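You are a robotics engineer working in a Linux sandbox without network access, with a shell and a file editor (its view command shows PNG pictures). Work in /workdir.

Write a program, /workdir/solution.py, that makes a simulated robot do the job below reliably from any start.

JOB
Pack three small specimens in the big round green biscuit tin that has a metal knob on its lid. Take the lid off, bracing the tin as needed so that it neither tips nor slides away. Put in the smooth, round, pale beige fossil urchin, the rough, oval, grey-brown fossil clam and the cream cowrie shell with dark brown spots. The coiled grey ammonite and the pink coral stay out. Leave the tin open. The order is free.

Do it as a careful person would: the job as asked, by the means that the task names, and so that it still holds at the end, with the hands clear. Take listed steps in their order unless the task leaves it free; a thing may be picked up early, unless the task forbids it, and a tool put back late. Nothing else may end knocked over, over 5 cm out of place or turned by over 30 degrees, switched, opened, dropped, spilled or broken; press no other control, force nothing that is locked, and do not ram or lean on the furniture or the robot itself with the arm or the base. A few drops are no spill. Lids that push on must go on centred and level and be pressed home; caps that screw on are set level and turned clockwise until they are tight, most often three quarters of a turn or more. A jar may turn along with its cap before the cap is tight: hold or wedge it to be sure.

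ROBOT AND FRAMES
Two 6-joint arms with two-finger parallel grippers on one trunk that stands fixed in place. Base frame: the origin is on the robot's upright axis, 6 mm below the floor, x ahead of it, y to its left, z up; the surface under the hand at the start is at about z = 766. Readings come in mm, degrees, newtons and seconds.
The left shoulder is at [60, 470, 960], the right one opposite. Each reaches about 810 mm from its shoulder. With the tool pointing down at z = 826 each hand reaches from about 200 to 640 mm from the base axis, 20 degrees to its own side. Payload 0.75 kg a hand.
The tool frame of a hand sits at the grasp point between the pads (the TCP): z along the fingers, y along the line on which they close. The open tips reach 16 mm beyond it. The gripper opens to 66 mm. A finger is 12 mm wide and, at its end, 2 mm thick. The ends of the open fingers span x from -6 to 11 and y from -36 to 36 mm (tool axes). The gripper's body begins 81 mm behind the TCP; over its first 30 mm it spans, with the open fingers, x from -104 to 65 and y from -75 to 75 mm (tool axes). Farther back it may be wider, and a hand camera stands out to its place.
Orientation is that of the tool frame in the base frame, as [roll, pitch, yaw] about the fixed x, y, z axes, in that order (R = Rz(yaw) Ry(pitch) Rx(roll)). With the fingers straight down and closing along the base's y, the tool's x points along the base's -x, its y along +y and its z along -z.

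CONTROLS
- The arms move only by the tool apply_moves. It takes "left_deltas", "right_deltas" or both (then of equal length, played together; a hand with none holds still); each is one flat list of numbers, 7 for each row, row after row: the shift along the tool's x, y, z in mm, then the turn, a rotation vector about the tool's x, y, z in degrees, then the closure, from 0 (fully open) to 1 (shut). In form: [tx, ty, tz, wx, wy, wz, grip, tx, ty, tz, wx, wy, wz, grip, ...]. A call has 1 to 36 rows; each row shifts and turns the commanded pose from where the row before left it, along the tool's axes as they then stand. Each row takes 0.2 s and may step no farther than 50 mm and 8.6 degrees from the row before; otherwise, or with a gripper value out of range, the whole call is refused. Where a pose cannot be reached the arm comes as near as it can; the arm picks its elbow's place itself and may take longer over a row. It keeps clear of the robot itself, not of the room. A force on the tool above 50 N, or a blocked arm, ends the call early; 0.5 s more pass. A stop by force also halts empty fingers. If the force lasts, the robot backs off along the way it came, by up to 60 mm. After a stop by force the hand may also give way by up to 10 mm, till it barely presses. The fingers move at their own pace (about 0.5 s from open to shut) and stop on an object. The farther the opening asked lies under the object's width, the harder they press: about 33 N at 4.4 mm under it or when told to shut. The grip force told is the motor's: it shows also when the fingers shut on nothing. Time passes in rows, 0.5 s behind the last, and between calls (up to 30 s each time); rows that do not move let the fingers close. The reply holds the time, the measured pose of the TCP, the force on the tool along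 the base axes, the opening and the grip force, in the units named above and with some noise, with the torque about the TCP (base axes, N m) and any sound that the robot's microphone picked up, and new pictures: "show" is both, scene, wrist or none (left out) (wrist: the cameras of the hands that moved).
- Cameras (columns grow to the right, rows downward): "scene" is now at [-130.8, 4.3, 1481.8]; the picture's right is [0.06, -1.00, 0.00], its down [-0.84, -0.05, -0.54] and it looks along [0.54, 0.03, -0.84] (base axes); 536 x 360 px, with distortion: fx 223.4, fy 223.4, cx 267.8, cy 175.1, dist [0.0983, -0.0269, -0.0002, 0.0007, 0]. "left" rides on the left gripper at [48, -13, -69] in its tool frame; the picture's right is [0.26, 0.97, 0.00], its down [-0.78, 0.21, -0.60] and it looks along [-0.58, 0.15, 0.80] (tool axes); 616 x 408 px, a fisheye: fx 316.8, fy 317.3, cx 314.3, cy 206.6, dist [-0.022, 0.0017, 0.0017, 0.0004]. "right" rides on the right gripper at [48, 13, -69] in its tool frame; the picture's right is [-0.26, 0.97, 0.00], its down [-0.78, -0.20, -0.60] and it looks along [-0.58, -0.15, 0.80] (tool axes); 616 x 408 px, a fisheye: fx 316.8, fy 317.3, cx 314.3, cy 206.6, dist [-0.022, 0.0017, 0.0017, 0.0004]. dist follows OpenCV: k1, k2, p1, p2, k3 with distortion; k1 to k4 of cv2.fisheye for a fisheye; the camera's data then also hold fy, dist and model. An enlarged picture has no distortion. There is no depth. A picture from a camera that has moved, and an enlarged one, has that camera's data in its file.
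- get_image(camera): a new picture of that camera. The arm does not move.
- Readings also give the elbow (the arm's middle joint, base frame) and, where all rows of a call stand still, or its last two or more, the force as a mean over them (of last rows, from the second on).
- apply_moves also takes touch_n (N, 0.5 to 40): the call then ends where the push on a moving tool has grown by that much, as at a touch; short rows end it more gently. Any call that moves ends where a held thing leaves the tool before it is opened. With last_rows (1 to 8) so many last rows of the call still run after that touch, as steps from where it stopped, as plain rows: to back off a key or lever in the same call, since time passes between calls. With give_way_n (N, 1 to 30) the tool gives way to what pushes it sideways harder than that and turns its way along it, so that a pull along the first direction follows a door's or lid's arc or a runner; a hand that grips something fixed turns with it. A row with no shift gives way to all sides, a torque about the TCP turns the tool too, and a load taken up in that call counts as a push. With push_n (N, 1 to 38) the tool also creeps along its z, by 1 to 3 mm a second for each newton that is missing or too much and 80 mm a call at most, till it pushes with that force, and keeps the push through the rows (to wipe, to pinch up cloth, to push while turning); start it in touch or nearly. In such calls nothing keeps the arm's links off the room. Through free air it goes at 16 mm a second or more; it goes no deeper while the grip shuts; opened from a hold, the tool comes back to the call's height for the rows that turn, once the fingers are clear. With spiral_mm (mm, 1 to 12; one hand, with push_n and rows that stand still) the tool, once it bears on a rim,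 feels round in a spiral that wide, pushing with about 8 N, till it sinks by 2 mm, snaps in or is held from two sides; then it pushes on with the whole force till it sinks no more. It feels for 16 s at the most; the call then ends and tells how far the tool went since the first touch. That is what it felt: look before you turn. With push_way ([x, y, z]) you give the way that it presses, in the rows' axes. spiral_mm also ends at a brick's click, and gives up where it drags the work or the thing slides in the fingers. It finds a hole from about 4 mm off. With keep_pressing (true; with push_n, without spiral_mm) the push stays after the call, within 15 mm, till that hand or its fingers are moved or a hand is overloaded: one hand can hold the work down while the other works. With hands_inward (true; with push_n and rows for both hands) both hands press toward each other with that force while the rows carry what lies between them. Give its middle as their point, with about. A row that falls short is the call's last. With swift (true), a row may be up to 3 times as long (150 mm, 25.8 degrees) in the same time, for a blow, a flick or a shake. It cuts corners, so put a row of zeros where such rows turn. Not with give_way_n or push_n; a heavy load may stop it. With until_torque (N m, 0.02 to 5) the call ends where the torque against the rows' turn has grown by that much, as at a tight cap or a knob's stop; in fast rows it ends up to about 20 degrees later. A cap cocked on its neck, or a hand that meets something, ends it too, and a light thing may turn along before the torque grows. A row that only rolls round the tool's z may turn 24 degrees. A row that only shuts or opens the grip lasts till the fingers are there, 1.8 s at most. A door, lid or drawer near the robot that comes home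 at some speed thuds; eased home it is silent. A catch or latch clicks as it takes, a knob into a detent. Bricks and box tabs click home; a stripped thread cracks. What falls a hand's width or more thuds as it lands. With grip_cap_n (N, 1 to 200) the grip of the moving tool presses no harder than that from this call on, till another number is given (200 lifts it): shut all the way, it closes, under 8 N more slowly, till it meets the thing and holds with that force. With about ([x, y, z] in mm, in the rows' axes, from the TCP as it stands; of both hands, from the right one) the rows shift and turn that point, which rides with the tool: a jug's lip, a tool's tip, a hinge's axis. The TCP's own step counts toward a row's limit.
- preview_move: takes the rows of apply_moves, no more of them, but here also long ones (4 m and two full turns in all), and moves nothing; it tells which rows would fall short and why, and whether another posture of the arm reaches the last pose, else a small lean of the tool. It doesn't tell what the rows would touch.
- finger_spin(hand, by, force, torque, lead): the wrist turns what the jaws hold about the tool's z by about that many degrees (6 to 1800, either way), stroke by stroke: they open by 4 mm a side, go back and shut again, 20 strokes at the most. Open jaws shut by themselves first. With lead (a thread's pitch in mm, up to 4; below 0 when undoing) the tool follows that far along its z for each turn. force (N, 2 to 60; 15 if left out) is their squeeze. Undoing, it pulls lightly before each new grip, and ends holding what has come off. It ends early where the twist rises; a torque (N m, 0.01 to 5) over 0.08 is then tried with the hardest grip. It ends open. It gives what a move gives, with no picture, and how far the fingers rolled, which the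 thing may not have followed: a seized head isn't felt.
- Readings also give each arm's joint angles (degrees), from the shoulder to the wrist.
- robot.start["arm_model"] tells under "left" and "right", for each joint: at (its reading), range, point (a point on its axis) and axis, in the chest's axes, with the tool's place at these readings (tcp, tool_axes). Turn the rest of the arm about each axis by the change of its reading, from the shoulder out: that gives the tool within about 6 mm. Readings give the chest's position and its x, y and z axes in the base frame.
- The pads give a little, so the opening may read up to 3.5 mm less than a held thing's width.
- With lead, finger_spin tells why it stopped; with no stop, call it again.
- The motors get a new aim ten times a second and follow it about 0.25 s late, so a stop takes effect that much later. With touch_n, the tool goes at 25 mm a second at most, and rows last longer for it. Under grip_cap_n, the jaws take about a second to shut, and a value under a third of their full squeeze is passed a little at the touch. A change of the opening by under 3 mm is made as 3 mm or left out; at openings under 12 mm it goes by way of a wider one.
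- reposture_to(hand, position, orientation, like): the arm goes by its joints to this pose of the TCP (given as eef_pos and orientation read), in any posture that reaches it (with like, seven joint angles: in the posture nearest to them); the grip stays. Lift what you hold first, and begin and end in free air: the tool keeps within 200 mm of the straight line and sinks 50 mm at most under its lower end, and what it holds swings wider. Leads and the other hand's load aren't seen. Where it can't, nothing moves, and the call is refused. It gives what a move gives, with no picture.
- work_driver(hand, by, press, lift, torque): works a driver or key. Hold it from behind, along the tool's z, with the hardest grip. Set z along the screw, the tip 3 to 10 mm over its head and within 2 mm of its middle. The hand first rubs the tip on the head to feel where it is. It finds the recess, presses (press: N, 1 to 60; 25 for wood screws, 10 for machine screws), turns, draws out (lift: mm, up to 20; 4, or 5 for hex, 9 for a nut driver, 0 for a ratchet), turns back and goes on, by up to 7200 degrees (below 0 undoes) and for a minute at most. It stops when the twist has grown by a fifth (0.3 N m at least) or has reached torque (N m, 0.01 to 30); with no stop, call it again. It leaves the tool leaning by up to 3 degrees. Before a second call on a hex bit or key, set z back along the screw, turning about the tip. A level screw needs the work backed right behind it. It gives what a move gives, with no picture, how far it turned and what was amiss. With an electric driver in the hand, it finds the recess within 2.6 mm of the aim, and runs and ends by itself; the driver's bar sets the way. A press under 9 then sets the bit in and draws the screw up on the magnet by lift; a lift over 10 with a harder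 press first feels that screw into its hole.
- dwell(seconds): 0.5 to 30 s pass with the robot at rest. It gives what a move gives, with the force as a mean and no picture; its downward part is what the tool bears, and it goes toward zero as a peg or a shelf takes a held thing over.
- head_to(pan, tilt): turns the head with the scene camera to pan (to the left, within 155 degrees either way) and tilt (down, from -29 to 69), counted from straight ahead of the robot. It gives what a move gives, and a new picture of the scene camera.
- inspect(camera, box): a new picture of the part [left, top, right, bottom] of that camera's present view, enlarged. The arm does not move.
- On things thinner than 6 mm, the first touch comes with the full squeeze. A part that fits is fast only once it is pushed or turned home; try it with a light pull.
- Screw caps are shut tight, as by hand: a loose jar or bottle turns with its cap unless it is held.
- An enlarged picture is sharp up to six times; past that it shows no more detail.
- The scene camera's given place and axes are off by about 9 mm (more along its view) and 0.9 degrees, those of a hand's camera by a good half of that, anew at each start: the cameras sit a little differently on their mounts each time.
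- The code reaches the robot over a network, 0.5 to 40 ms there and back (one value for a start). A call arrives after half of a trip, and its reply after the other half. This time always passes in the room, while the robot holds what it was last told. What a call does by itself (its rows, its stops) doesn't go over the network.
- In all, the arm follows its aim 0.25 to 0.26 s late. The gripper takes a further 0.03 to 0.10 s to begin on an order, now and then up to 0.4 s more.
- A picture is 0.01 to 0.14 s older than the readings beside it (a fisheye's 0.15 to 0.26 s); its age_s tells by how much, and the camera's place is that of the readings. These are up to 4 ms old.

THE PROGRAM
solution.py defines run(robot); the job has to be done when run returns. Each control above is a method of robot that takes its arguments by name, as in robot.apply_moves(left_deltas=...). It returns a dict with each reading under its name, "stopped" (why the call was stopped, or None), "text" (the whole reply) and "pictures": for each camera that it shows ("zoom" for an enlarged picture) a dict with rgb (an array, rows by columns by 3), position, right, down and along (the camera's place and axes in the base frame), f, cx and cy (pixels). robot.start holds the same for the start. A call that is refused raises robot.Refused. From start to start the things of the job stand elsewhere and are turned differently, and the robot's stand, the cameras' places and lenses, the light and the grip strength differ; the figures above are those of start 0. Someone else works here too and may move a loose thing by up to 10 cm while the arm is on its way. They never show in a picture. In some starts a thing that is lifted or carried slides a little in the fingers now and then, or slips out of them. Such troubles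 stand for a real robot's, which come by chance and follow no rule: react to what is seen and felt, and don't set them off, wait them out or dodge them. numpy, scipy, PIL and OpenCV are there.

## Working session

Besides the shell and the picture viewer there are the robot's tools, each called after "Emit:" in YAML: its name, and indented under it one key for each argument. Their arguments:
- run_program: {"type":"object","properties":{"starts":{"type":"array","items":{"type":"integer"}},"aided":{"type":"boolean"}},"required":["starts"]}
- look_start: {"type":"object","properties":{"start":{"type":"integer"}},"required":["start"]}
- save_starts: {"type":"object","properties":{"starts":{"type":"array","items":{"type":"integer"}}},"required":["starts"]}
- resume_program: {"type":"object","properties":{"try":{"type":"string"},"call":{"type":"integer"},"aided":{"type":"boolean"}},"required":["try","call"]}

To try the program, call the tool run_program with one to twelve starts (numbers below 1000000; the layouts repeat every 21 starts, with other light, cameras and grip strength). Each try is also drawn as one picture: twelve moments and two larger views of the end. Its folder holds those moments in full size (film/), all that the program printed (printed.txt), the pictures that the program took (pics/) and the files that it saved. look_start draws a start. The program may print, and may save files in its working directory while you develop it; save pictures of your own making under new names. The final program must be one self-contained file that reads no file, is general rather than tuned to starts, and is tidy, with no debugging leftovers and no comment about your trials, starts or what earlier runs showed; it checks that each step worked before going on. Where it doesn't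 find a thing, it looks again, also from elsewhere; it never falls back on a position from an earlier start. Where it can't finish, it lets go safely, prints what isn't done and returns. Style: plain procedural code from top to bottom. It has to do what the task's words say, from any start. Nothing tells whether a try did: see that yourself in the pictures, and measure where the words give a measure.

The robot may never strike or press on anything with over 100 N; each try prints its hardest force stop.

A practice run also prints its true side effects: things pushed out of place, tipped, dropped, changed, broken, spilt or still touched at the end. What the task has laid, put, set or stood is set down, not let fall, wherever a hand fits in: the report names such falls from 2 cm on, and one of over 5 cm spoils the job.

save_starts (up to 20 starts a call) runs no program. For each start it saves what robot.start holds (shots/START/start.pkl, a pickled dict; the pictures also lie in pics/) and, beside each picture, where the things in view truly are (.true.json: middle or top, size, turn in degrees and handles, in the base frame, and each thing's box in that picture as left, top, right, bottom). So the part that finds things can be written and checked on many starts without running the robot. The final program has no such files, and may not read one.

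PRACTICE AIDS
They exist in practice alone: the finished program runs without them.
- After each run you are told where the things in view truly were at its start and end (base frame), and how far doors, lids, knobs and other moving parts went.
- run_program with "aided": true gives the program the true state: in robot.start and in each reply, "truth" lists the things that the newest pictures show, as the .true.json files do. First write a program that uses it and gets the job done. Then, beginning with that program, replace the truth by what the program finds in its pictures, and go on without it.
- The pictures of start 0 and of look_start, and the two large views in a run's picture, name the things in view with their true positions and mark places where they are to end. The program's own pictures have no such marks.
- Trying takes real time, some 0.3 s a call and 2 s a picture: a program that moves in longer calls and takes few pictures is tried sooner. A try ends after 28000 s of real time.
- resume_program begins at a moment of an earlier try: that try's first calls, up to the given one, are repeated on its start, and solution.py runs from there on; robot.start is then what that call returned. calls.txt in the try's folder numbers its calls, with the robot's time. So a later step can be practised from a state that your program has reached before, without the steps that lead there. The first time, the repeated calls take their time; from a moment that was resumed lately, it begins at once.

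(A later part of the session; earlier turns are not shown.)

Emit:
run_program:
  starts: [107,114,105]
  aided: true

```text
start 107: the program ran to its end; ended at 448 s after 320 calls; force stops 0; side effects: none; picture: runs/024_start107/film.png
truly, at the start (base frame, mm): round tin middle [525.0, 87.0, 800.0], turned -84.0 degrees; fossil urchin middle [291.0, 45.0, 774.0], turned 161.0 degrees; fossil clam middle [375.0, 132.0, 770.0], turned 70.0 degrees; cowrie shell middle [381.0, 290.0, 770.0], turned 3.0 degrees; lid middle [525.0, 87.0, 846.0], turned -84.0 degrees; pink coral middle [638.0, -85.0, 785.0], turned -54.0 degrees; specimen dish middle [637.0, -83.0, 774.0], turned -84.0 degrees
truly, at the end (base frame, mm): round tin middle [521.0, 88.0, 800.0], turned -85.0 degrees; fossil urchin middle [525.0, 41.0, 778.0], turned 57.0 degrees; fossil clam middle [375.0, 132.0, 770.0], turned 70.0 degrees; cowrie shell middle [573.0, 72.0, 774.0], turned -11.0 degrees; door bolt middle [425.0, -405.0, 1030.0], slid to 0.0 (shut 0.0, open 18.0); lid middle [418.0, 480.0, 774.0], turned -44.0 degrees
truly, parts that move: door bolt slides from 0 (shut) to 18 (open) mm: 0 at the start, 0 to 0 on the way, 0 at the end; right table drawer slides from 0 (shut) to 290 (open) mm: 0 at the start, 0 to 0 on the way, 0 at the end; ink pad lid turns from 0 (shut) to 172 (open) degrees: 155.6 at the start, 155.6 to 155.6 on the way, 155.6 at the end; specimen scale tare button slides from 0 (shut) to 2 (open) mm: -0 at the start, -0 to -0 on the way, -0 at the end; shells drawer slides from 0 (shut) to 158 (open) mm: 28.5 at the start, 28.5 to 28.5 on the way, 28.5 at the end; keys drawer slides from 0 (shut) to 158 (open) mm: 0 at the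 start, 0 to 0 on the way, 0 at the end
Not done: the clam is not in the tin.

start 114: the program ran to its end; ended at 309 s after 206 calls; force stops 0; side effects: none; picture: runs/024_start114/film.png
truly, at the start (base frame, mm): round tin middle [576.0, 42.0, 808.0], turned -89.0 degrees; fossil urchin middle [499.0, -117.0, 781.0], turned 180.0 degrees; fossil clam middle [389.0, 72.0, 778.0], turned -42.0 degrees; cowrie shell middle [550.0, 255.0, 779.0], turned 104.0 degrees; lid middle [576.0, 42.0, 853.0], turned -89.0 degrees
truly, at the end (base frame, mm): round tin middle [573.0, 44.0, 808.0], turned -89.0 degrees; fossil urchin middle [601.0, 56.0, 785.0], turned -118.0 degrees; fossil clam middle [631.0, 9.0, 782.0], turned -74.0 degrees; cowrie shell middle [572.0, -6.0, 783.0], turned 143.0 degrees; door bolt middle [438.0, -441.0, 1038.0], slid to 0.0 (shut 0.0, open 18.0)
truly, parts that move: door bolt slides from 0 (shut) to 18 (open) mm: 0 at the start, 0 to 0 on the way, 0 at the end; right table drawer slides from 0 (shut) to 290 (open) mm: 0 at the start, 0 to 0 on the way, 0 at the end; specimen scale tare button slides from 0 (shut) to 2 (open) mm: -0 at the start, -0 to -0 on the way, -0 at the end; ink pad lid turns from 0 (shut) to 172 (open) degrees: 164.5 at the start, 164.5 to 164.5 on the way, 164.5 at the end
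Done.

start 105: the program ran to its end; ended at 232 s after 156 calls; force stops 0; side effects: none; picture: runs/024_start105/film.png
truly, at the start (base frame, mm): round tin middle [519.0, 79.0, 808.0], turned -86.0 degrees; fossil urchin middle [316.0, 35.0, 781.0], turned 70.0 degrees; fossil clam middle [305.0, 154.0, 777.0], turned 62.0 degrees; cowrie shell middle [287.0, 233.0, 779.0], turned 28.0 degrees; lid middle [519.0, 79.0, 854.0], turned -86.0 degrees; door bolt middle [404.0, -409.0, 1039.0], slid to 0.0 (shut 0.0, open 18.0)
truly, at the end (base frame, mm): round tin middle [520.0, 82.0, 808.0], turned -87.0 degrees; fossil urchin middle [566.0, 42.0, 785.0], turned 83.0 degrees; fossil clam middle [489.0, 85.0, 781.0], turned -178.0 degrees; cowrie shell middle [549.0, 93.0, 783.0], turned -39.0 degrees; door bolt middle [404.0, -409.0, 1039.0], slid to 0.0 (shut 0.0, open 18.0); lid middle [449.0, 341.0, 783.0], turned -65.0 degrees
truly, parts that move: door bolt slides from 0 (shut) to 18 (open) mm: 0 at the start, 0 to 0 on the way, 0 at the end; right table drawer slides from 0 (shut) to 290 (open) mm: 0 at the start, 0 to 0 on the way, 0 at the end; specimen scale tare button slides from 0 (shut) to 2 (open) mm: -0 at the start, -0 to -0 on the way, -0 at the end; ink pad lid turns from 0 (shut) to 172 (open) degrees: 153.8 at the start, 153.8 to 153.8 on the way, 153.8 at the end
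Done.
```

```bash
cd /workdir; ls runs | tail -20; grep -vE 'change|^ *[0-9]+ move' runs/024_start107/dbg.txt | grep -E 'clam|choices' | cut -c1-170 | head -60
```

```text
022_start56
022_start57
022_start58
022_start59
022_start60
022_start61
023_start105
023_start106
023_start107
023_start108
023_start109
023_start110
023_start111
023_start112
023_start113
023_start114
023_start115
024_start105
024_start107
024_start114
 13   looks [381.8 280.9] [('clam', 10.23), ('cowrie', 0.86), ('urchin', 15.34)] False TRUE cowrie shell 9 tilt 0
 14   looks [669.8 -95.3] [('clam', 7.45), ('cowrie', 4.78), ('urchin', 12.17)] False 
 15   looks [630.2 -89.9] [('clam', 3.33), ('cowrie', 4.07), ('urchin', 8.31)] False TRUE pink coral 9 tilt 0
 17   looks [597.8 -86.3] [('clam', 2.1), ('cowrie', 6.26), ('urchin', 8.94)] False 
 18   looks [698.6 307.9] [('clam', 2.61), ('cowrie', 9.68), ('urchin', 4.36)] False 
 19   looks [686.  378.1] [('clam', 2.88), ('cowrie', 11.88)] False 
 21   looks [752.6 325.9] [('clam', 1.56), ('cowrie', 10.98), ('urchin', 3.62)] False 
 26   looks [292.8  42.8] [('clam', 1.64), ('cowrie', 11.94), ('urchin', 0.65)] False TRUE fossil urchin 3 tilt 0
 26   looks [ 622.2 -101.2] [('clam', 3.76), ('cowrie', 5.36), ('urchin', 8.17)] False TRUE pink coral 23 tilt 0
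 26   looks [ 658.2 -117.4] [('clam', 4.06), ('cowrie', 8.07), ('urchin', 6.75)] False 
 28   looks [378.7 290.2] [('clam', 5.88), ('cowrie', 0.39), ('urchin', 9.92)] False TRUE cowrie shell 2 tilt 0
 28   looks [288.7  49. ] [('clam', 1.26), ('cowrie', 11.99), ('urchin', 0.91)] False TRUE fossil urchin 5 tilt 0
 28   looks [702.7 301. ] [('clam', 3.59), ('cowrie', 12.66), ('urchin', 4.39)] False 
 28   looks [691.9 328. ] [('clam', 4.51), ('urchin', 5.64)] False 
 28   looks [756.7 310. ] [('clam', 3.29)] False 
 30   looks [374.9 282.7] [('clam', 6.8), ('cowrie', 0.24), ('urchin', 11.23)] False TRUE cowrie shell 9 tilt 0
 30   looks [198.5 194.5] [('clam', 3.2), ('cowrie', 10.71)] False 
 32   looks [289.5  43.3] [('clam', 1.49), ('cowrie', 12.2), ('urchin', 0.53)] False TRUE fossil urchin 2 tilt 0
 32   looks [374.1 282.7] [('clam', 6.15), ('cowrie', 0.19), ('urchin', 10.22)] False TRUE cowrie shell 10 tilt 0
 32   looks [ 636.9 -100.7] [('clam', 4.07), ('cowrie', 11.73), ('urchin', 6.91)] False TRUE pink coral 16 tilt 0
 32   looks [701.7 306.1] [('clam', 3.67), ('cowrie', 12.63), ('urchin', 5.6)] False 
 32   looks [761.1 320.5] [('clam', 4.28)] False 
 34   looks [377.7 293.5] [('clam', 4.55), ('cowrie', 0.44), ('urchin', 8.65)] False TRUE cowrie shell 5 tilt 0
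 36   looks [698.1 307.9] [('clam', 3.2), ('cowrie', 12.47), ('urchin', 4.51)] False 
 38   looks [718.5 226.7] [('clam', 2.86), ('cowrie', 14.15), ('urchin', 4.07)] False 
 38   looks [686.1 205.1] [('clam', 3.6), ('cowrie', 13.0)] False 
 42   looks [ 660.6 -105.2] [('clam', 4.27), ('cowrie', 7.75)] False 
 42   looks [698.4 312.4] [('clam', 2.5), ('cowrie', 12.86), ('urchin', 4.63)] False 
 42   looks [752.4 325. ] [('clam', 2.82), ('cowrie', 12.09), ('urchin', 4.16)] False 
 47   see left clam FAIL sc 0.32 vis 0.00 sur 0.0 res 0.00 err [377.4 199.9   6.7] size [-2.6 -3.4 -2. ] lift 0.0 tilt 0 desk 6.7
 79 choices [(np.float64(8.9), 'clam', 'left'), (np.float64(0.4), 'cowrie', 'left'), (np.float64(1.1), 'urchin', 'left')]
114 choices [(np.float64(8.9), 'clam', 'left'), (np.float64(1.1), 'urchin', 'left')]
149 choices [(np.float64(8.9), 'clam', 'left')]
153   see left clam FAIL sc 0.61 vis 0.92 sur 0.0 res 0.00 err [380.3 200.1   1.4] size [-2.5 -3.3 -1.9] lift 0.0 tilt 0 desk 1.3
153 check clam -1.00
159   looks [640.3 -91.3] [('clam', 3.52)] False TRUE pink coral 7 tilt 0
160   looks [672.7 -91.3] [('clam', 7.6)] False 
161   looks [699.7 311.9] [('clam', 1.87)] False 
162   looks [600.7 -93.1] [('clam', 2.15)] False 
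165   looks [753.7 331.7] [('clam', 0.97)] False 
165 choices [(np.float64(7.6), 'clam', 'left')]
169   see left clam FAIL sc 0.58 vis 0.95 sur 0.0 res 0.00 err [380.  197.5   1.6] size [-4.3 -2.8 -1.9] lift 0.0 tilt 0 desk 1.5
169 check clam -1.00
175   looks [639.9 -89.7] [('clam', 3.59)] False TRUE pink coral 5 tilt 0
176   looks [674.1 -91.5] [('clam', 7.62)] False 
178   looks [701.1 311.7] [('clam', 2.46)] False 
181   looks [753.3 331.5] [('clam', 0.92)] False 
181 choices [(np.float64(13.0), 'clam', 'left')]
185   see left clam FAIL sc 0.56 vis 0.98 sur 0.0 res 0.00 err [382.9 197.9   1.6] size [-4.9 -4.6 -2.1] lift 0.0 tilt 0 desk 1.6
185 check clam -1.00
191   looks [639.8 -89.8] [('clam', 3.49)] False TRUE pink coral 5 tilt 0
192   looks [674.  -91.6] [('clam', 7.69)] False 
193   looks [602.  -91.6] [('clam', 2.72)] False 
194   looks [701.  311.6] [('clam', 2.13)] False 
197   looks [753.2 331.4] [('clam', 0.94)] False 
197 choices [(np.float64(16.2), 'clam', 'left')]
201   see left clam FAIL sc 0.54 vis 0.91 sur 0.0 res 0.00 err [382.9 197.4   1.7] size [-4.7 -4.6 -2. ] lift 0.0 tilt 0 desk 1.7
201 check clam -1.00
207   looks [641.4 -93.4] [('clam', 3.41)] False TRUE pink coral 9 tilt 0
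208   looks [673.8 -91.6] [('clam', 7.47)] False 
```

```bash
cd /workdir/dev; wc -l c*.py dbg.py; cat c7_job.py
```

```text
   186 c1_geom.py
   185 c2_move.py
   108 c3_cam.py
   257 c4_outline.py
   301 c5_find.py
   166 c6_plan.py
   354 c7_job.py
  1557 core.py
   124 dbg.py
  3238 total
# ---------------------------------------------------------------- handling

def holds(job, hand):
    return job["arms"][hand]["closure"] == 1 and opening(job, hand) > 5


def look_at(job, hand, name, distance):
    """Measure the tin or lid, and then the thing that the hand is closing in on, in a new picture of its camera."""
    cam = snap(job, hand)
    if name == "knob":
        whole = measure(job, cam, "lid" if job["open"] else "shut tin", 40)
        return measure(job, cam, name, 9, 0.7) or (whole and distance > 60)
    measure_tin(job, cam)
    return measure(job, cam, name, 15 + distance / 5, 0.68)


def approach(job, hand, name, aim_now, tolerance):
    """Close in on a thing along the tool's axis, correcting the aim by pictures; False if it isn't where it was."""
    if not travel(job, hand, backed(hand, aim_now(), 130)) or not look_at(job, hand, name, 130):
        return False
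    for distance in (70, 32, 32, 32):
        if not settle(job, hand, backed(hand, aim_now(), distance), 1 + distance / 10):
            return False
        if not look_at(job, hand, name, distance):
            return False
        place, axes = hand_pose(job, hand)
        if distance < 70 and np.linalg.norm((aim_now()[:3] - place) @ axes[:, :2]) < 5:
            break
    lead = np.zeros(6)
    for _ in range(3):
        if not move(job, hand, aim_now() + lead, pace=12, free=False):
            return False
        look_at(job, hand, name, 0)
        place, axes = hand_pose(job, hand)
        miss = aim_now()[:3] - place
        say("miss", miss @ axes)
        if job["now"][hand + "_wrist_force"][2] > 16:
            relax(job, hand)
            break
        if np.all(abs(miss @ axes) < tolerance):
            break
        lead[:3] += 0.8 * np.clip(miss, -6, 6)
    return np.all(abs(miss @ axes) < 2 * np.array(tolerance))


def lower_until_it_stands(job, hand, aim, heights=(42, 28, 19, 12, 7, 3, -1, -5, -9, -13, -17, -21, -25)):
    """Lower the load by small steps until the hand stays behind; how far over the aim that is, None if it is lost."""
    reached = []
    for i, height in enumerate(heights):
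        arrived = move(job, hand, raised(aim, height), pace=15 if i < 3 else 8, free=i < 2)
        if not holds(job, hand):
            return None
        reached.append(hand_pose(job, hand)[0][2] - aim[2])
        stuck = i > 2 and reached[-3] - reached[-1] < 0.3 * (heights[i - 2] - height)
        pressing = job["now"][hand + "_wrist_force"][2] > 20
        if not arrived or ((stuck or pressing) and reached[-1] - height > 3):
            break
    return reached[-1]


def let_go(job, hand):
    """Open the fingers a little, with no push left on what they held, and rise clear of it."""
    if holds(job, hand):
        relax(job, hand)
        set_opening(job, hand, opening(job, hand) + 11)
    job["arms"][hand]["load"] = []
    here = hand_aim(job, hand)
    move(job, hand, at_height(here, max(here[2] + 30, desk_height(job) + TRAVEL_HEIGHT)), pace=15)
    set_opening(job, hand, FULL_OPENING)


def give_up_hold(job, hand, name):
    """Stand what the hand still holds on what is right under it, and draw the hand clear."""
    if holds(job, hand):
        here = hand_aim(job, hand)
        lower_until_it_stands(job, hand, here, np.arange(0, desk_height(job) - here[2] - 10, -7))
    elif job["arms"][hand]["closure"] == 1:
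        print(f"The {name} slipped out of the fingers.")
    let_go(job, hand)


def pull_lid_free(job, hand):
    """Lift the gripped lid off its seat; if the tin comes along, stand it back and rock the lid against the desk."""
    grip, foot = hand_aim(job, hand), foot_in_picture(job)
    for rock in (3, 5, 7, 0):
        if not move(job, hand, raised(grip, 18), pace=5, free=False):
            return False
        if not job["popped"] and hand_aim(job, hand)[2] < grip[2] + 12 and not settle(job, hand, raised(grip, 18), 5, 5):
            return False
        if job["popped"] or foot is None or (now := foot_in_picture(job)) is None or np.linalg.norm(now - foot) < 4:
            return True
        sways = [grip + np.r_[0, 0, 3, rock * way, 2 * rock * way[0]] for way in np.tile(circle(4), (2, 1))]
        if not move(job, hand, *sways, grip, pace=10, free=False):
            return False
    return False


def carry_lid(job, hand, spot):
    """Take the lid by its knob and lay it level on this spot of the desk; False if that went wrong."""
    if not approach(job, hand, "knob", lambda: knob_aim(job, hand), [2.5, 3, 2.5]):
        return False
    job["popped"] = False
    set_opening(job, hand, 0, grip_cap_n=LID_GRIP)
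    place, axes = hand_pose(job, hand)
    knob, grip = knob_place(job), hand_aim(job, hand)
    angles = aim_of(hand, knob, lid_pose(job)[1].T @ axes)[3:]
    target = np.r_[spot, desk_height(job) + LID_SKIRT + known(job, "knob")[2]]
    down = aim_with(hand, aim_axes(hand, np.r_[target, angles]), target, (knob - place) @ axes)
    if not holds(job, hand):
        return False
    believe(job, "lid", np.r_[lid_pose(job)[0] - desk_height(job) * UP, known(job, "lid")[3:]], [5, 5, 5, 2, 2])
    job["open"] = True
    if apart(knob, known(job, "tin")) < 15 and not pull_lid_free(job, hand):
        return False
    high = down[2] + known(job, "tin")[3] + 38
    return (settle(job, hand, np.r_[grip[:2], high, down[3:]], 8, 12)
            and move(job, hand, at_height(down, high), raised(down, 70), pace=22)
            and lower_until_it_stands(job, hand, down) is not None)


def lid_is_aside(job):
    """Whether the lid lies level on the desk, clear of the tin."""
    lid, tin = known(job, "lid"), known(job, "tin")
    say("lid at", lid)
    return job["open"] and apart(lid, tin) > 2 * tin[2] and np.hypot(*lid[3:]) < 8 and lid[2] < LID_SKIRT + 12


def take_lid_off(job):
    """Lay the lid on a bare part of the desk and check that it lies there, trying again from wherever it ends up."""
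    for _ in range(6):
        cams = [survey(job, 480)]
        if not job["open"] and not follow_tin(job) and not find_tin(job):
            return False
        more = lookouts(job, [(25, 250), (50, 200), (70, 200), (40, 100), (-20, 250)])
        while not (plan := plan_lid(job, cams)):
            cams.append(next(more, None))
            if cams[-1] is None:
                return False
        hand, spot = plan
        park(job, OTHER[hand])
        travel(job, hand, looking_at(job, hand, knob_place(job), [-170, 0, 160]))
        cam = snap(job, hand)
        for name in ("lid" if job["open"] else "shut tin", *sorted(job["found"])):
            measure(job, cam, name, 40, 0.7)
        laid = carry_lid(job, hand, spot)
        near = hand_pose(job, hand)[0]
        if laid:
            let_go(job, hand)
        else:
            give_up_hold(job, hand, "lid")
        if job["open"] and not look_for_lid(job, hand, near):
            believe(job, "lid", np.r_[spot, LID_SKIRT, 0, 0], [])
            return laid
        if laid and lid_is_aside(job):
            return True
    return False


def tin_is_open(job):
    """Whether the lid is off and the scene camera shows the tin's whole rim."""
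    tin = known(job, "tin")
    if not job["open"] or apart(known(job, "lid"), tin) < 1.7 * tin[2]:
        return False
    return bool(measure(job, survey(job, 200), "rim", 60))


def grip_specimen(job, hand, width):
    """Shut the fingers gently on something this wide, rising a little if their tips catch on the desk."""
    set_opening(job, hand, 0, grip_cap_n=SPECIMEN_GRIP)
    grip = hand_aim(job, hand)
    for rise in (2, 3.5, 5):
        if opening(job, hand) > width + 3:
            move(job, hand, raised(grip, rise), free=False)
    return abs(opening(job, hand) - width) < 8


def grasp(job, hand, name, axes):
    """Make sure from close by that this is the specimen, and grip it where it lies; False if either fails."""
    travel(job, hand, backed(hand, grasp_aim(job, hand, name, axes), 130))
    view = look_at(job, hand, name, 150)
    say("check", name, float(unlikeness(view, name, name in job["handled"])) if view else -1.0)
    if not view or unlikeness(view, name, name in job["handled"]) > 30 or not (plan := plan_grasp(job, hand, name, axes)):
        return False
    _, axes, width = plan
    say("grasp plan", plan[0], width)
    set_opening(job, hand, width)
    if not approach(job, hand, name, lambda: grasp_aim(job, hand, name, axes), [2.5, 4, 3.5]):
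        return False
    job["handled"].add(name)
    job["set down"].discard(name)
    say("expected", width_across(job, name, axes))
    if not grip_specimen(job, hand, width_across(job, name, axes)[0]):
        return False
    place, axes = hand_pose(job, hand)
    load = (shape_points(job, name) - place) @ axes
    job["arms"][hand]["load"] = [load - [0, load[:, 1].mean(), 0]]
    return True


def carry_over(job, hand, aim):
    """Lift the gripped specimen and, if it has come along, bring it over an aim, low while near the desk's edge."""
    tin, here, safe = known(job, "tin"), hand_aim(job, hand), desk_height(job) + TRAVEL_HEIGHT
    lifted = raised(here, 10) if apart(tin, here) < tin[2] else backed(hand, here, 42)
    if not move(job, hand, lifted, pace=12) or not holds(job, hand):
        return False
    inward = np.clip(apart(tin, lifted) - 180, 0, 80) * unit(tin[:2] - lifted[:2])
    beside = lifted + np.r_[inward, 15, 0, 0, 0]
    path = beside, at_height(beside, safe), at_height(aim, safe), raised(aim, 95)
    return move(job, hand, *path, pace=20) and holds(job, hand)


def set_down(job, hand, name, aim, leeway):
    """Lower the held specimen on to the aim, let go once it stands, and see where it lies; False if it didn't stand."""
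    if apart(hand_aim(job, hand), aim) > 4 and not settle(job, hand, raised(aim, 88), 4):
        return False
    over = lower_until_it_stands(job, hand, aim)
    say("over", over)
    if over is None or over > leeway:
        return False
    place, axes = hand_pose(job, hand)
    load = place + job["arms"][hand]["load"][0] @ axes.T
    suppose(job, name, load.mean(axis=0), bearing(np.linalg.eigh(np.cov(load[:, :2].T))[1][:, 1]))
    let_go(job, hand)
    job["set down"].add(name)
    for spin in (0, 60):
        if measure(job, look_into_tin(job, hand, known(job, name), 145, spin), name, 25, 0.68):
            job["found"].add(name)
            break
    return True


def put_in_tin(job, hand, name):
    """Stand the held specimen on the tin's floor, planning anew if the tin has moved or something is in the way."""
    tried = []
    for leeway in (13, 13, 18, 30):
        follow_tin(job)
        tin = known(job, "tin")
        if not holds(job, hand) or (aim := plan_packing(job, hand, name, tried)) is None or not carry_over(job, hand, aim):
            return False
        from_afar = follow_tin(job)
        if not (measure(job, snap(job, hand), "rim", 25) or from_afar):
            park(job, hand)
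        elif apart(tin, known(job, "tin")) < 12:
            tried.append(aim + np.r_[known(job, "tin")[:2] - tin[:2], 0, 0, 0, 0])
            if set_down(job, hand, name, tried[-1], leeway):
                return True
    return False


def put_on_desk(job, hand, name, spot, angles):
    """Stand the held specimen on this spot of the desk, with the hand turned about as when it took it."""
    (load,) = job["arms"][hand]["load"]
    axes = aim_axes(hand, eased(job, hand, np.r_[spot, desk_height(job) + 90, angles]))
    aim = at_height(aim_with(hand, axes, np.r_[spot, 0], load.mean(axis=0)), desk_height(job) - np.min(load @ axes[2]))
    return carry_over(job, hand, aim) and set_down(job, hand, name, aim, 18)


def pack_next(job, names):
    """Pack the easiest of these specimens, or bring it within the packing hand's reach; False if none can be taken."""
    choices = []
    for name in names:
        for hand in (job["packer"], OTHER[job["packer"]]):
            if apart(known(job, name), SHOULDER[hand]) < 760 and (plan := plan_grasp(job, hand, name)):
                choices.append((plan[0] + 8 * (not reaches_tin(job, hand)) + 3 * job["tries"][name], name, hand, plan[1]))
                if plan[0] < 4:
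                    break
    if not choices:
        return False
    say("choices", [(round(c[0], 1), c[1], c[2]) for c in choices])
    _, name, hand, axes = min(choices, key=lambda choice: choice[0])
    job["tries"][name] += 1
    origin = grasp_aim(job, hand, name, axes)
    spot = None if reaches_tin(job, hand) else plan_handover(job)
    park(job, OTHER[hand])
    if reaches_tin(job, hand):
        look_into_tin(job, hand, known(job, "tin"), 170, 0)
    gripped = grasp(job, hand, name, axes)
    job["found"].discard(name)
    if not gripped:
        let_go(job, hand)
        return True
    done = put_in_tin(job, hand, name) if spot is None else put_on_desk(job, hand, name, spot, origin[3:])
    if not done and not (holds(job, hand) and put_on_desk(job, hand, name, origin[:2], origin[3:])):
        give_up_hold(job, hand, name)
    return True


# ---------------------------------------------------------------- the job

def new_job(robot):
    job = {"robot": robot, "now": robot.start, "x": np.zeros(0), "cov": np.zeros((0, 0)), "slots": {}, "arms": {},
           "open": False, "popped": False, "found": set(), "handled": set(), "set down": set(),
           "surveys": [], "tries": dict.fromkeys(SPECIMENS, 0)}
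    believe(job, "desk", [763.0], [8.0])
    believe(job, "scene", np.zeros(6), [6, 6, 9, 0.7, 0.7, 0.7])
    believe(job, "tin", np.zeros(4), [])
    believe(job, "lid", np.zeros(5), [0.5, 0.5, 0.5, 0.1, 0.1])
    believe(job, "knob", [0, 0, KNOB_RISE, 10], [0.7, 0.7, 1.5, 0.7])
    for name in SPECIMENS:
        believe(job, name, np.zeros(9), [])
    for hand, shoulder in SHOULDER.items():
        believe(job, hand, np.zeros(18), [4] * 3 + [1] * 3 + [0.7, 1.2, 1.2, 2, 2, 2] + [7] * 3 + [1] * 3)
        place, axes = read_pose(robot.start, hand)
        level = Rotation.from_euler("xyz", np.round(robot.start[hand + "_orientation"], -1), degrees=True).as_matrix()
        command = place + HAND * (level - axes)[:, 2], level
        job["arms"][hand] = {"command": command, "closure": 0.0, "mount": np.zeros(3), "load": [],
                             "rest bearing": bearing(place - shoulder), "way": np.zeros(6),
                             "lag": np.c_[np.zeros(6), JOINT_PLAY],
                             "lag cov": np.array([np.diag([0.3 + 0.5 * play, 0.2 * play]) ** 2 for play in JOINT_PLAY])}
    return job


def not_packed(job):
    return ([f"the {name} fell into the tin and was not set down" for name in packed(job) if name not in job["set down"]]
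            + [f"the {name} is not in the tin" for name in SPECIMENS if name not in packed(job)])


def do_job(job):
    """Work through the job; what is left undone."""
    for hand in SHOULDER:
        cams = [snap(job, hand)]
        park(job, hand)
        calibrate_mount(job, hand, cams + [snap(job, hand)])
    if not find_tin(job):
        return ["the tin was not found, so nothing is packed"]
    job["packer"] = min(SHOULDER, key=lambda hand: apart(known(job, "tin"), SHOULDER[hand]))
    find_specimens(job)
    undone = [] if take_lid_off(job) else ["the lid is not laid aside"]
    if not tin_is_open(job) and undone:
        return undone + ["nothing is packed"]
    for _ in range(14):
        job["packer"] = min(SHOULDER, key=lambda hand: apart(known(job, "tin"), SHOULDER[hand]))
        if len(job["found"]) < len(SPECIMENS):
            find_specimens(job)
        waiting = job["found"] - (job["set down"] & set(packed(job)))
        if not pack_next(job, [name for name in sorted(waiting) if job["tries"][name] < 7]):
            break
    return undone + not_packed(job)


def run(robot):
    job = new_job(robot)
    try:
        undone = do_job(job)
    except (robot.Refused, ValueError, cv2.error) as error:
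        undone = [f"the work had to stop ({error})"] + not_packed(job)
        for hand in SHOULDER:
            job["arms"][hand]["command"] = read_pose(job["now"], hand)
            give_up_hold(job, hand, "load")
    for hand in SHOULDER:
        park(job, hand)
    print("Not done: " + "; ".join(undone) + "." if undone else "Done.")
```

```bash
cd /workdir/dev; cat c5_find.py
```

```text
# ---------------------------------------------------------------- finding things

def top_view(job, cam, middle, height, reach, grain):
    """A picture as seen from straight above, on a level this high over the desk: grid, colours, what shows."""
    half = int(reach / grain)
    grid = middle[:2] + np.mgrid[-half:half + 1, -half:half + 1][::-1].transpose(1, 2, 0) * grain
    points = np.dstack([grid, np.full(grid.shape[:2], desk_height(job) + height)])
    return (grid, *resampled(cam, project(job, cam, points)))


def peaks(scores, least, spacing, count):
    """Rows and columns of the highest scores that lie some way apart."""
    scores, found = scores.astype(np.float32), []
    while len(found) < count and scores.max() > least:
        found.append(np.unravel_index(scores.argmax(), scores.shape))
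        cv2.circle(scores, (int(found[-1][1]), int(found[-1][0])), int(spacing), 0, -1)
    return found


def turn_head(job, pan, tilt):
    job["now"] = job["robot"].head_to(pan=float(pan), tilt=float(tilt))
    job["scene"] = camera_of(job, "scene", job["now"]["pictures"]["scene"])


def spot_tin(job):
    """Try the green patches in the scene picture for one that has the outline of the shut tin."""
    grid, rgb, clear = top_view(job, job["scene"], np.array([300.0, 0.0]), 45, 1300, 8)
    red, green, blue = np.moveaxis(rgb + 8.0, 2, 0)
    greenness = np.clip(np.log(green / np.maximum(red, blue)), 0, 0.4) * clear
    near = np.minimum(*(apart(grid, shoulder) for shoulder in SHOULDER.values())) < 820
    for cell in peaks(cv2.blur(greenness, (23, 23)) * near, 0.03, 15, 4):
        before = job["x"].copy(), job["cov"].copy()
        believe(job, "tin", [*grid[cell], 98, 85], [60, 60, 3, 3])
        if measure(job, zoom(job, np.r_[grid[cell], desk_height(job) + 45], 240), "shut tin", 100, least=0.68):
            return True
        job["x"], job["cov"] = before
    return False


def find_tin(job):
    """Find the shut tin, turning the head if need be, and leave the head facing it."""
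    for pan in (job["now"]["head pan, tilt"][0], 0, 50, -50):
        turn_head(job, pan, 48)
        if spot_tin(job):
            tin = np.r_[known(job, "tin")[:2], desk_height(job) + 45]
            turn_head(job, bearing(tin - job["scene"]["place"]) + 5, 50)
            if measure(job, zoom(job, tin, 140), "shut tin", 30):
                return True
    return False


def oval_places(job, cam):
    """Places round the tin, and in it, where a picture shows a brownish oval of about a specimen's size."""
    grain, tin = 1.8, known(job, "tin")
    grid, rgb, clear = top_view(job, cam, tin, 14, 520, grain)
    edges, ways = edge_maps(rgb, 1), circle(32)
    ovals = [(r, r, 0) for r in (22, 25, 28)] + [(a, b, h) for a, b in ((30, 20), (29, 24)) for h in range(0, 180, 20)]
    scores = 0
    for a, b, heading in ovals:
        axes = turn(z=heading)[:2, :2]
        scores = np.maximum(scores, outline_scores(edges, clear, ways * [a, b] @ axes.T / grain, ways * [b, a] @ axes.T))
    _, blueness, greenness = np.moveaxis(tones(rgb, 4), 2, 0)
    likely = (clear > 0) & (abs(greenness + 0.25) < 0.45) & (abs(blueness - greenness + 0.2) < 0.3)
    return [grid[cell] for cell in peaks(scores * likely * (apart(grid, tin) < 490), 0.5, 30 / grain, 12)]


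def suppose(job, name, place, heading):
    """Start the filter on a specimen of the usual size that lies about here; once handled, it may lie any way up."""
    length, width, height = SPECIMENS[name]
    stretch = (length - width) / 4
    believe(job, name, [*place[:2], *(stretch * turn(z=2 * heading)[:2, 0]), (length + width) / 4, height / 2, 0, 0, 0],
            [30, 30, 0.8 + stretch / 6, 0.8 + stretch / 6, 1.2, 0.6])
    if name in job["handled"]:
        job["x"][job["slots"][name][4:6]] += [-0.7, 1.5]
        doubt(job, name, [0, 0, 1.5, 1.5, 1.3, 2.8, 2.8, 2.8, 4])


def try_as(job, cam, name, place):
    """Fit a specimen's shape to what lies at a place; the view if it can be traced."""
    scores = {}
    for heading in range(0, 180, {"urchin": 90, "clam": 45, "cowrie": 20}[name]):
        suppose(job, name, place, heading)
        scores[heading] = locate(job, cam, name, 14)["score"]
    suppose(job, name, place, max(scores, key=scores.get))
    return measure(job, cam, name, 14)


def looks_of(view):
    """Texture (share of dark spots, roughness of face and of outline) and hue of what was traced, and the hue round it."""
    depth, clear = depth_within(view, view["edge"]), view["clear"] > 0
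    core, ground = clear & (depth > 4), clear & (abs(depth + 12) < 6)
    picture = tones(view["rgb"], max(0.9 / view["grain"], 0.6))
    detail = picture[..., 0] - cv2.GaussianBlur(picture[..., 0], (0, 0), 1.5 / view["grain"])
    ripple = np.convolve(view["left"], [-1, -1, 0, 1, 2, 1, 0, -1, -1], "valid") / 4
    texture = [spots_of(view)[core].mean(), np.median(abs(detail[core] - np.median(detail[core]))), np.median(abs(ripple))]
    return np.add(texture, [0.005, 1e-4, 1e-4]), *(np.median(picture[part], axis=0)[1:] for part in (core, ground))


def unlikeness(view, name, tumbled):
    """How little what was traced looks like the named specimen; one that may have tumbled can lie any way, on anything."""
    seen, (blueness, greenness), (_, ground_greenness) = looks_of(view)
    texture = np.log(seen / TEXTURES[name]) / [0.27, 0.25, 0.28]
    if name == "cowrie" and tumbled:
        texture = min(texture, np.log(seen / COWRIE_UNDERSIDE) / [0.55, 0.4, 0.3], key=np.linalg.norm)
    hue = [(greenness + 0.23) / 0.14, (blueness - greenness + 0.26) / 0.14]
    woodiness = 0 if tumbled else (0.22 + ground_greenness - greenness) / 0.08
    misfit = [(0.82 - view["score"]) / 0.05, np.log(np.mean(abs(view["left"])) / OUTLINE_MISFITS[name]) / 0.33]
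    return np.sum(np.r_[texture, hue, np.maximum([woodiness, *misfit], 0)] ** 2) + view["cost"]


def has_changed(job, place):
    """Whether the latest survey shows something else at this place than the first one did."""
    first, latest = (top_view(job, job["surveys"][i], place, 14, 24, 2.0) for i in (0, -1))
    change = np.linalg.norm(tones(latest[1], 2) - tones(first[1], 2), axis=2)
    say("  change", place, float(np.mean(change * first[2] * latest[2])), nearest_truth(place))
    return np.mean(change * first[2] * latest[2]) > 0.15


def candidates(job, cam):
    """For each oval in a picture: its mismatch (under 1 passes) with the likeliest specimen, name, place and picture.

    What has lain in its place all along has to match more closely than what has newly come there.
    """
    for place in oval_places(job, cam):
        if any(apart(place, known(job, name)) < 25 for name in packed(job)):
            continue
        close = zoom(job, np.r_[place, desk_height(job) + 14], 90) if cam["by"] == "scene" else cam
        changed, fits = has_changed(job, place), []
        for name in sorted(set(SPECIMENS) - set(packed(job))):
            expected, handled = changed or apart(place, known(job, name)) < 25, name in job["handled"]
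            view = try_as(dict(job, x=job["x"].copy(), cov=job["cov"].copy()), close, name, place)
            if view and view["shows"].mean() > 0.8:
                limit = 26 if expected else 11 if handled else 15
                fits.append((unlikeness(view, name, expected and handled) / limit, name))
        say("  looks", place, [(f[1], round(float(f[0]), 2)) for f in fits], changed, nearest_truth(place))
        if fits:
            yield *min(fits), place, close


def adopt(job, name, place, cam):
    """Take what a picture shows at this place for the named specimen, and for no other."""
    if name not in job["found"] and try_as(job, cam, name, place):
        job["found"] = {other for other in job["found"] if apart(known(job, other), known(job, name)) > 25} | {name}


def survey(job, reach):
    """A scene picture of the desk round the tin, with both hands out of the way."""
    for hand in SHOULDER:
        park(job, hand)
    cam = zoom(job, np.r_[known(job, "tin")[:2], desk_height(job)], reach)
    for hand in SHOULDER:
        place, axes = hand_pose(job, hand)
        blot(cam["clear"], project(job, cam, place + hand_points(hand, FULL_OPENING) @ axes.T), 4)
    job["surveys"].append(cam)
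    return cam


def lookouts(job, swings):
    """Pictures from high over the desk, by the hand nearest to the tin, swung this far aside and drawn this far back."""
    hand, tin = job["packer"], known(job, "tin")
    for swing, back in swings:
        out = np.clip(apart(tin, SHOULDER[hand]) - back, 230, 560)
        place = SHOULDER[hand] + turn(z=bearing(tin[:2] - SHOULDER[hand][:2]) + swing) @ [out, 0, 0]
        travel(job, hand, at_height(np.r_[place, -8, 0, 0], desk_height(job) + 250))
        cam = snap(job, hand)
        measure_tin(job, cam)
        yield cam


def look_into_tin(job, hand, point, distance, spin):
    """A picture from over a point on the tin's floor, with the rim and what is known to lie inside measured anew."""
    travel(job, hand, looking_at(job, hand, np.r_[point[:2], desk_height(job) + 18], [-15, 0, distance], spin))
    cam = snap(job, hand)
    measure(job, cam, "rim", 20)
    for name in packed(job):
        doubt(job, name, [3, 3])
        measure(job, cam, name, 15, 0.68)
    return cam


def search_pictures(job):
    """Pictures of all the places where a specimen may lie: by the scene camera, then by a hand's camera."""
    cam = survey(job, 380)
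    follow_tin(job)
    yield cam
    for spin in (0, 70, -70) if job["handled"] else ():
        yield look_into_tin(job, job["packer"], known(job, "tin"), 160, spin)
    yield from lookouts(job, [(0, 110), (25, 280), (0, 300), (-22, 220), (45, 280), (22, 80), (-18, 60), (50, 130), (0, 0)])


def find_specimens(job):
    """Search until all specimens are found; an untouched one that nothing matches well is taken to be the best match."""
    doubtful = []
    for cam in search_pictures(job):
        for mismatch, *match in candidates(job, cam):
            if mismatch < 1:
                adopt(job, *match)
            elif mismatch < 1.7 and match[0] not in job["handled"]:
                doubtful.append((mismatch, *match))
            if len(job["found"]) == len(SPECIMENS):
                return
    for _, name, place, cam in sorted(doubtful, key=lambda candidate: candidate[0]):
        if all(apart(place, known(job, other)) > 40 for other in job["found"]):
            adopt(job, name, place, cam)


def measure_tin(job, cam, search=40, least=0.62):
    return measure(job, cam, "tin" if job["open"] else "shut tin", search, least)


def follow_tin(job):
    """See with the scene camera where the tin stands now; if it has been moved, what lies in it has gone along."""
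    cam = zoom(job, np.r_[known(job, "tin")[:2], desk_height(job) + 45], 230)
    if measure_tin(job, cam, 35, 0.74):
        return True
    x, cov, loose = job["x"], job["cov"], allowing_for_shift(job, "tin")
    slots = np.array([job["slots"][thing][:2] for thing in ("tin", *packed(job))])
    for shift in np.vstack([50 * circle(7), 95 * circle(14)]):
        job["x"], job["cov"] = x.copy(), loose
        job["x"][slots] += shift
        if measure_tin(job, cam, 35, 0.78):
            return True
    job["x"], job["cov"] = x, cov
    return False


def resting_lid(job, place, tilt):
    """The lid at this place and tilt, as low as the desk and the tin let it lie."""
    tin = known(job, "tin")
    underside = np.vstack([ring(r, -LID_SKIRT) for r in np.linspace(0, tin[2], 8)]) @ turn(*tilt).T
    ground = np.where(apart(underside + np.r_[place, 0], tin) < tin[2], tin[3], 0)
    return np.r_[place, np.max(ground - underside[:, 2]), tilt]


def find_lid(job, cam, near):
    """Find the loose lid near a place in a picture, whether it lies on the desk, on the tin or against it."""
    tin, guesses = known(job, "tin"), []
    for place in near[:2] + np.vstack([[0, 0], 70 * circle(6)]):
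        away = np.cross(UP, unit(np.r_[place - tin[:2] + 0.1, 0]))[:2]
        for slope in (0, 12, 28) if apart(place, tin) < 230 else (0,):
            believe(job, "lid", resting_lid(job, place, slope * away), [])
            guesses.append((locate(job, cam, "lid", 45)["score"], known(job, "lid")))
    for _, guess in sorted(guesses, key=lambda guess: -guess[0])[:8]:
        before = job["x"].copy(), job["cov"].copy()
        for search in (45, 10):
            believe(job, "lid", guess, [40, 40, 8, 6, 6])
            traced = measure(job, cam, "lid", search)
            guess = resting_lid(job, known(job, "lid")[:2], known(job, "lid")[3:])
        close = zoom(job, knob_place(job), 90) if traced and cam["by"] == "scene" else cam
        if traced and measure(job, close, "knob", 9, 0.75):
            return True
        job["x"], job["cov"] = before
    return False


def look_for_lid(job, hand, near):
    """Search for the loose lid, first with the scene camera, then with a hand's camera from above."""
    point = np.r_[near[:2], desk_height(job) + 40]
    park(job, hand)
    if find_lid(job, zoom(job, point, 220), near):
        return True
    for spin in (0, 50, -50):
        travel(job, hand, looking_at(job, hand, point, [-50, 0, 270], spin))
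        if find_lid(job, snap(job, hand), near):
            return True
    return False


def foot_in_picture(job):
    """Where the scene camera shows the tin's lower edge, in mm across its view; None if it doesn't show."""
    tin = known(job, "tin")
    foot = np.r_[tin[:2], desk_height(job)]
    cam = zoom(job, foot, 140)
    blot(cam["clear"], project(job, cam, foot + np.vstack([ring(tin[2] + 5, 55), ring(tin[2] + 5, 150)])), 0)
    view = locate(job, cam, "foot", 22)
    say("foot", view["score"], view["grain"] * (view["outline"].mean(axis=0) - view["half"]))
    return view["grain"] * view["outline"].mean(axis=0) if view["score"] > 0.55 else None


def bare_desk(job, cams):
    """A grid round the tin and, for each cell, how far it is to the nearest thing or edge of the desk."""
    grain, margin, tin = 3.0, 18.0, known(job, "tin")
    plain = False
    for cam in cams:
        grid, rgb, clear = top_view(job, cam, tin, 0, 780, grain)
        picture = tones(rgb, 1.5)
        slope = np.sqrt(np.sum(cv2.Sobel(picture, -1, 1, 0) ** 2 + cv2.Sobel(picture, -1, 0, 1) ** 2, axis=2)) / 8
        wood = (clear > 0) & (slope < 0.08) & (picture[..., 1] < -0.1) & (picture[..., 2] < -0.05)
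        plain = plain | (cv2.distanceTransform(wood.astype(np.uint8), cv2.DIST_L2, 5) * grain > margin)
    _, labels = cv2.connectedComponents(plain.astype(np.uint8))
    desk = np.isin(labels, labels[plain & (apart(grid, tin) < 220)])
    room = desk * (cv2.distanceTransform(np.pad(desk, 1).astype(np.uint8), cv2.DIST_L2, 5)[1:-1, 1:-1] * grain + margin)
    room = np.minimum(room, apart(grid, tin) - tin[2])
    if job["open"]:
        room = np.minimum(room, apart(grid, known(job, "lid")) - tin[2])
    for name in job["found"]:
        room = np.minimum(room, apart(grid, known(job, name)) - 50)
    note_room(job, cams, grid, plain, room)
    return grid, np.minimum(room, platform_clearance(np.dstack([grid, np.zeros(room.shape)])))
```

```bash
cd /workdir; ls runs/024_start107 runs/024_start107/pics | head -60; grep -vE 'change|^ *[0-9]+ move' runs/024_start107/dbg.txt | head -70 | cut -c1-170
```

```text
runs/024_start107:
calls.txt
dbg.txt
film
film.png
log.pkl
meas.pkl
pics
printed.txt
room1.png
solution.py
views0.png
views1.png
views2.png

runs/024_start107/pics:
000_left.json
000_left.png
000_right.json
000_right.png
000_scene.json
000_scene.png
001_left.json
001_left.png
003_left.json
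003_left.png
004_right.json
004_right.png
007_right.json
007_right.png
008_scene.json
008_scene.png
009_zoom.json
009_zoom.png
010_scene.json
010_scene.png
011_zoom.json
011_zoom.png
012_zoom.json
012_zoom.png
013_zoom.json
013_zoom.png
014_zoom.json
014_zoom.png
015_zoom.json
015_zoom.png
016_zoom.json
016_zoom.png
017_zoom.json
017_zoom.png
018_zoom.json
018_zoom.png
019_zoom.json
019_zoom.png
020_zoom.json
020_zoom.png
021_zoom.json
021_zoom.png
022_zoom.json
022_zoom.png
  3 mount 1.06 [ 6.1 -1.2 -9.7]
  6 mount 0.88 [-0.1  3.5 -0.8]
  8   see scene shut tin OK sc 0.90 vis 1.00 sur 0.8 res 0.33 err [-11.2 -14. ] r,h [96.9 85.1] desk 4.4
 10   see scene shut tin OK sc 0.91 vis 1.00 sur 1.3 res 0.20 err [-2.6 -8.1] r,h [96.7 85.7] desk 5.6
 12   see scene shut tin OK sc 0.91 vis 1.00 sur 0.6 res 0.16 err [-2.8 -7.7] r,h [96.7 85.8] desk 5.6
 13   looks [381.8 280.9] [('clam', 10.23), ('cowrie', 0.86), ('urchin', 15.34)] False TRUE cowrie shell 9 tilt 0
 14   looks [669.8 -95.3] [('clam', 7.45), ('cowrie', 4.78), ('urchin', 12.17)] False 
 15   looks [630.2 -89.9] [('clam', 3.33), ('cowrie', 4.07), ('urchin', 8.31)] False TRUE pink coral 9 tilt 0
 16   looks [678.8 199.9] [('cowrie', 18.52)] False 
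 17   looks [597.8 -86.3] [('clam', 2.1), ('cowrie', 6.26), ('urchin', 8.94)] False 
 18   looks [698.6 307.9] [('clam', 2.61), ('cowrie', 9.68), ('urchin', 4.36)] False 
 19   looks [686.  378.1] [('clam', 2.88), ('cowrie', 11.88)] False 
 20   looks [709.4 171.1] [('cowrie', 3.41)] False 
 21   looks [752.6 325.9] [('clam', 1.56), ('cowrie', 10.98), ('urchin', 3.62)] False 
 22   looks [ 630.2 -145.7] [] False 
 23   looks [684.2 484.3] [] False 
 24   looks [ 457.4 -352.7] [] False 
 26   see left shut tin OK sc 0.86 vis 0.74 sur 0.5 res 0.20 err [-3.6 -8.2] r,h [96.5 85.7] desk 5.7
 26   looks [292.8  42.8] [('clam', 1.64), ('cowrie', 11.94), ('urchin', 0.65)] False TRUE fossil urchin 3 tilt 0
 26   looks [386.4 280.4] [] False TRUE cowrie shell 11 tilt 0
 26   looks [ 622.2 -101.2] [('clam', 3.76), ('cowrie', 5.36), ('urchin', 8.17)] False TRUE pink coral 23 tilt 0
 26   looks [ 658.2 -117.4] [('clam', 4.06), ('cowrie', 8.07), ('urchin', 6.75)] False 
 26   looks [679.8 140. ] [] False 
 26   looks [688.8 368.6] [] False 
 26   looks [710.4 150.8] [] False 
 26   looks [681.6 411.8] [] False 
 26   looks [708.6 100.4] [('cowrie', 11.62)] False 
 26   looks [561.  50.] [] False 
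 26   looks [ 685.2 -160.6] [('cowrie', 15.11)] False 
 26   looks [667.2 -56.2] [] False 
 28   looks [378.7 290.2] [('clam', 5.88), ('cowrie', 0.39), ('urchin', 9.92)] False TRUE cowrie shell 2 tilt 0
 28   looks [288.7  49. ] [('clam', 1.26), ('cowrie', 11.99), ('urchin', 0.91)] False TRUE fossil urchin 5 tilt 0
 28   looks [690.1 371.2] [('cowrie', 13.11), ('urchin', 4.55)] False 
 28   looks [988.9 137.2] [('cowrie', 15.52)] False 
 28   looks [702.7 301. ] [('clam', 3.59), ('cowrie', 12.66), ('urchin', 4.39)] False 
 28   looks [722.5 212.8] [] False 
 28   looks [718.9 166. ] [] False 
 28   looks [745.9 380.2] [] False 
 28   looks [691.9 328. ] [('clam', 4.51), ('urchin', 5.64)] False 
 28   looks [756.7 310. ] [('clam', 3.29)] False 
 28   looks [693.7 482.8] [] False 
 28   looks [686.5 425.2] [] False 
 30   see left shut tin OK sc 0.86 vis 0.80 sur 1.1 res 0.46 err [-6.1 -7.7] r,h [96.1 85.7] desk 7.1
 30   looks [374.9 282.7] [('clam', 6.8), ('cowrie', 0.24), ('urchin', 11.23)] False TRUE cowrie shell 9 tilt 0
 30   looks [198.5 194.5] [('clam', 3.2), ('cowrie', 10.71)] False 
 30   looks [223.7 228.7] [('cowrie', 12.52)] False 
 30   looks [ 639.5 -124.1] [] False 
 30   looks [677.3 145.9] [] False 
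 30   looks [200.3 246.7] [('cowrie', 11.57)] False 
 30   looks [715.1 158.5] [('cowrie', 8.28)] False 
 30   looks [ 671.9 -124.1] [] False 
 30   looks [203.9 154.9] [] False 
 30   looks [718.7 217.9] [] False 
 32   see left shut tin OK sc 0.73 vis 0.35 sur 1.0 res 0.23 err [-5.1 -4.1] r,h [96.5 85.7] desk 6.3
 32   looks [289.5  43.3] [('clam', 1.49), ('cowrie', 12.2), ('urchin', 0.53)] False TRUE fossil urchin 2 tilt 0
 32   looks [374.1 282.7] [('clam', 6.15), ('cowrie', 0.19), ('urchin', 10.22)] False TRUE cowrie shell 10 tilt 0
 32   looks [671.1 424.9] [] False 
 32   looks [195.9 127.9] [('cowrie', 12.03)] False 
 32   looks [595.5 -95.3] [] False 
 32   looks [ 636.9 -100.7] [('clam', 4.07), ('cowrie', 11.73), ('urchin', 6.91)] False TRUE pink coral 16 tilt 0
 32   looks [192.3  88.3] [] False 
 32   looks [701.7 306.1] [('clam', 3.67), ('cowrie', 12.63), ('urchin', 5.6)] False 
 32   looks [ 674.7 -111.5] [('cowrie', 13.74), ('urchin', 6.39)] False 
 32   looks [681.9 381.7] [('cowrie', 13.6)] False 
 32   looks [761.1 320.5] [('clam', 4.28)] False 
 34   see left shut tin FAIL sc 0.65 vis 0.23 sur 0.0 res 0.00 err [-5.1 -4.1] r,h [96.5 85.7] desk 6.3
 34   looks [377.7 293.5] [('clam', 4.55), ('cowrie', 0.44), ('urchin', 8.65)] False TRUE cowrie shell 5 tilt 0
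 36   see left shut tin FAIL sc 0.70 vis 0.31 sur 0.0 res 0.00 err [-5.1 -4.1] r,h [96.5 85.7] desk 6.3
 36   looks [698.1 307.9] [('clam', 3.2), ('cowrie', 12.47), ('urchin', 4.51)] False 
 36   looks [710.7 178.3] [] False 
```

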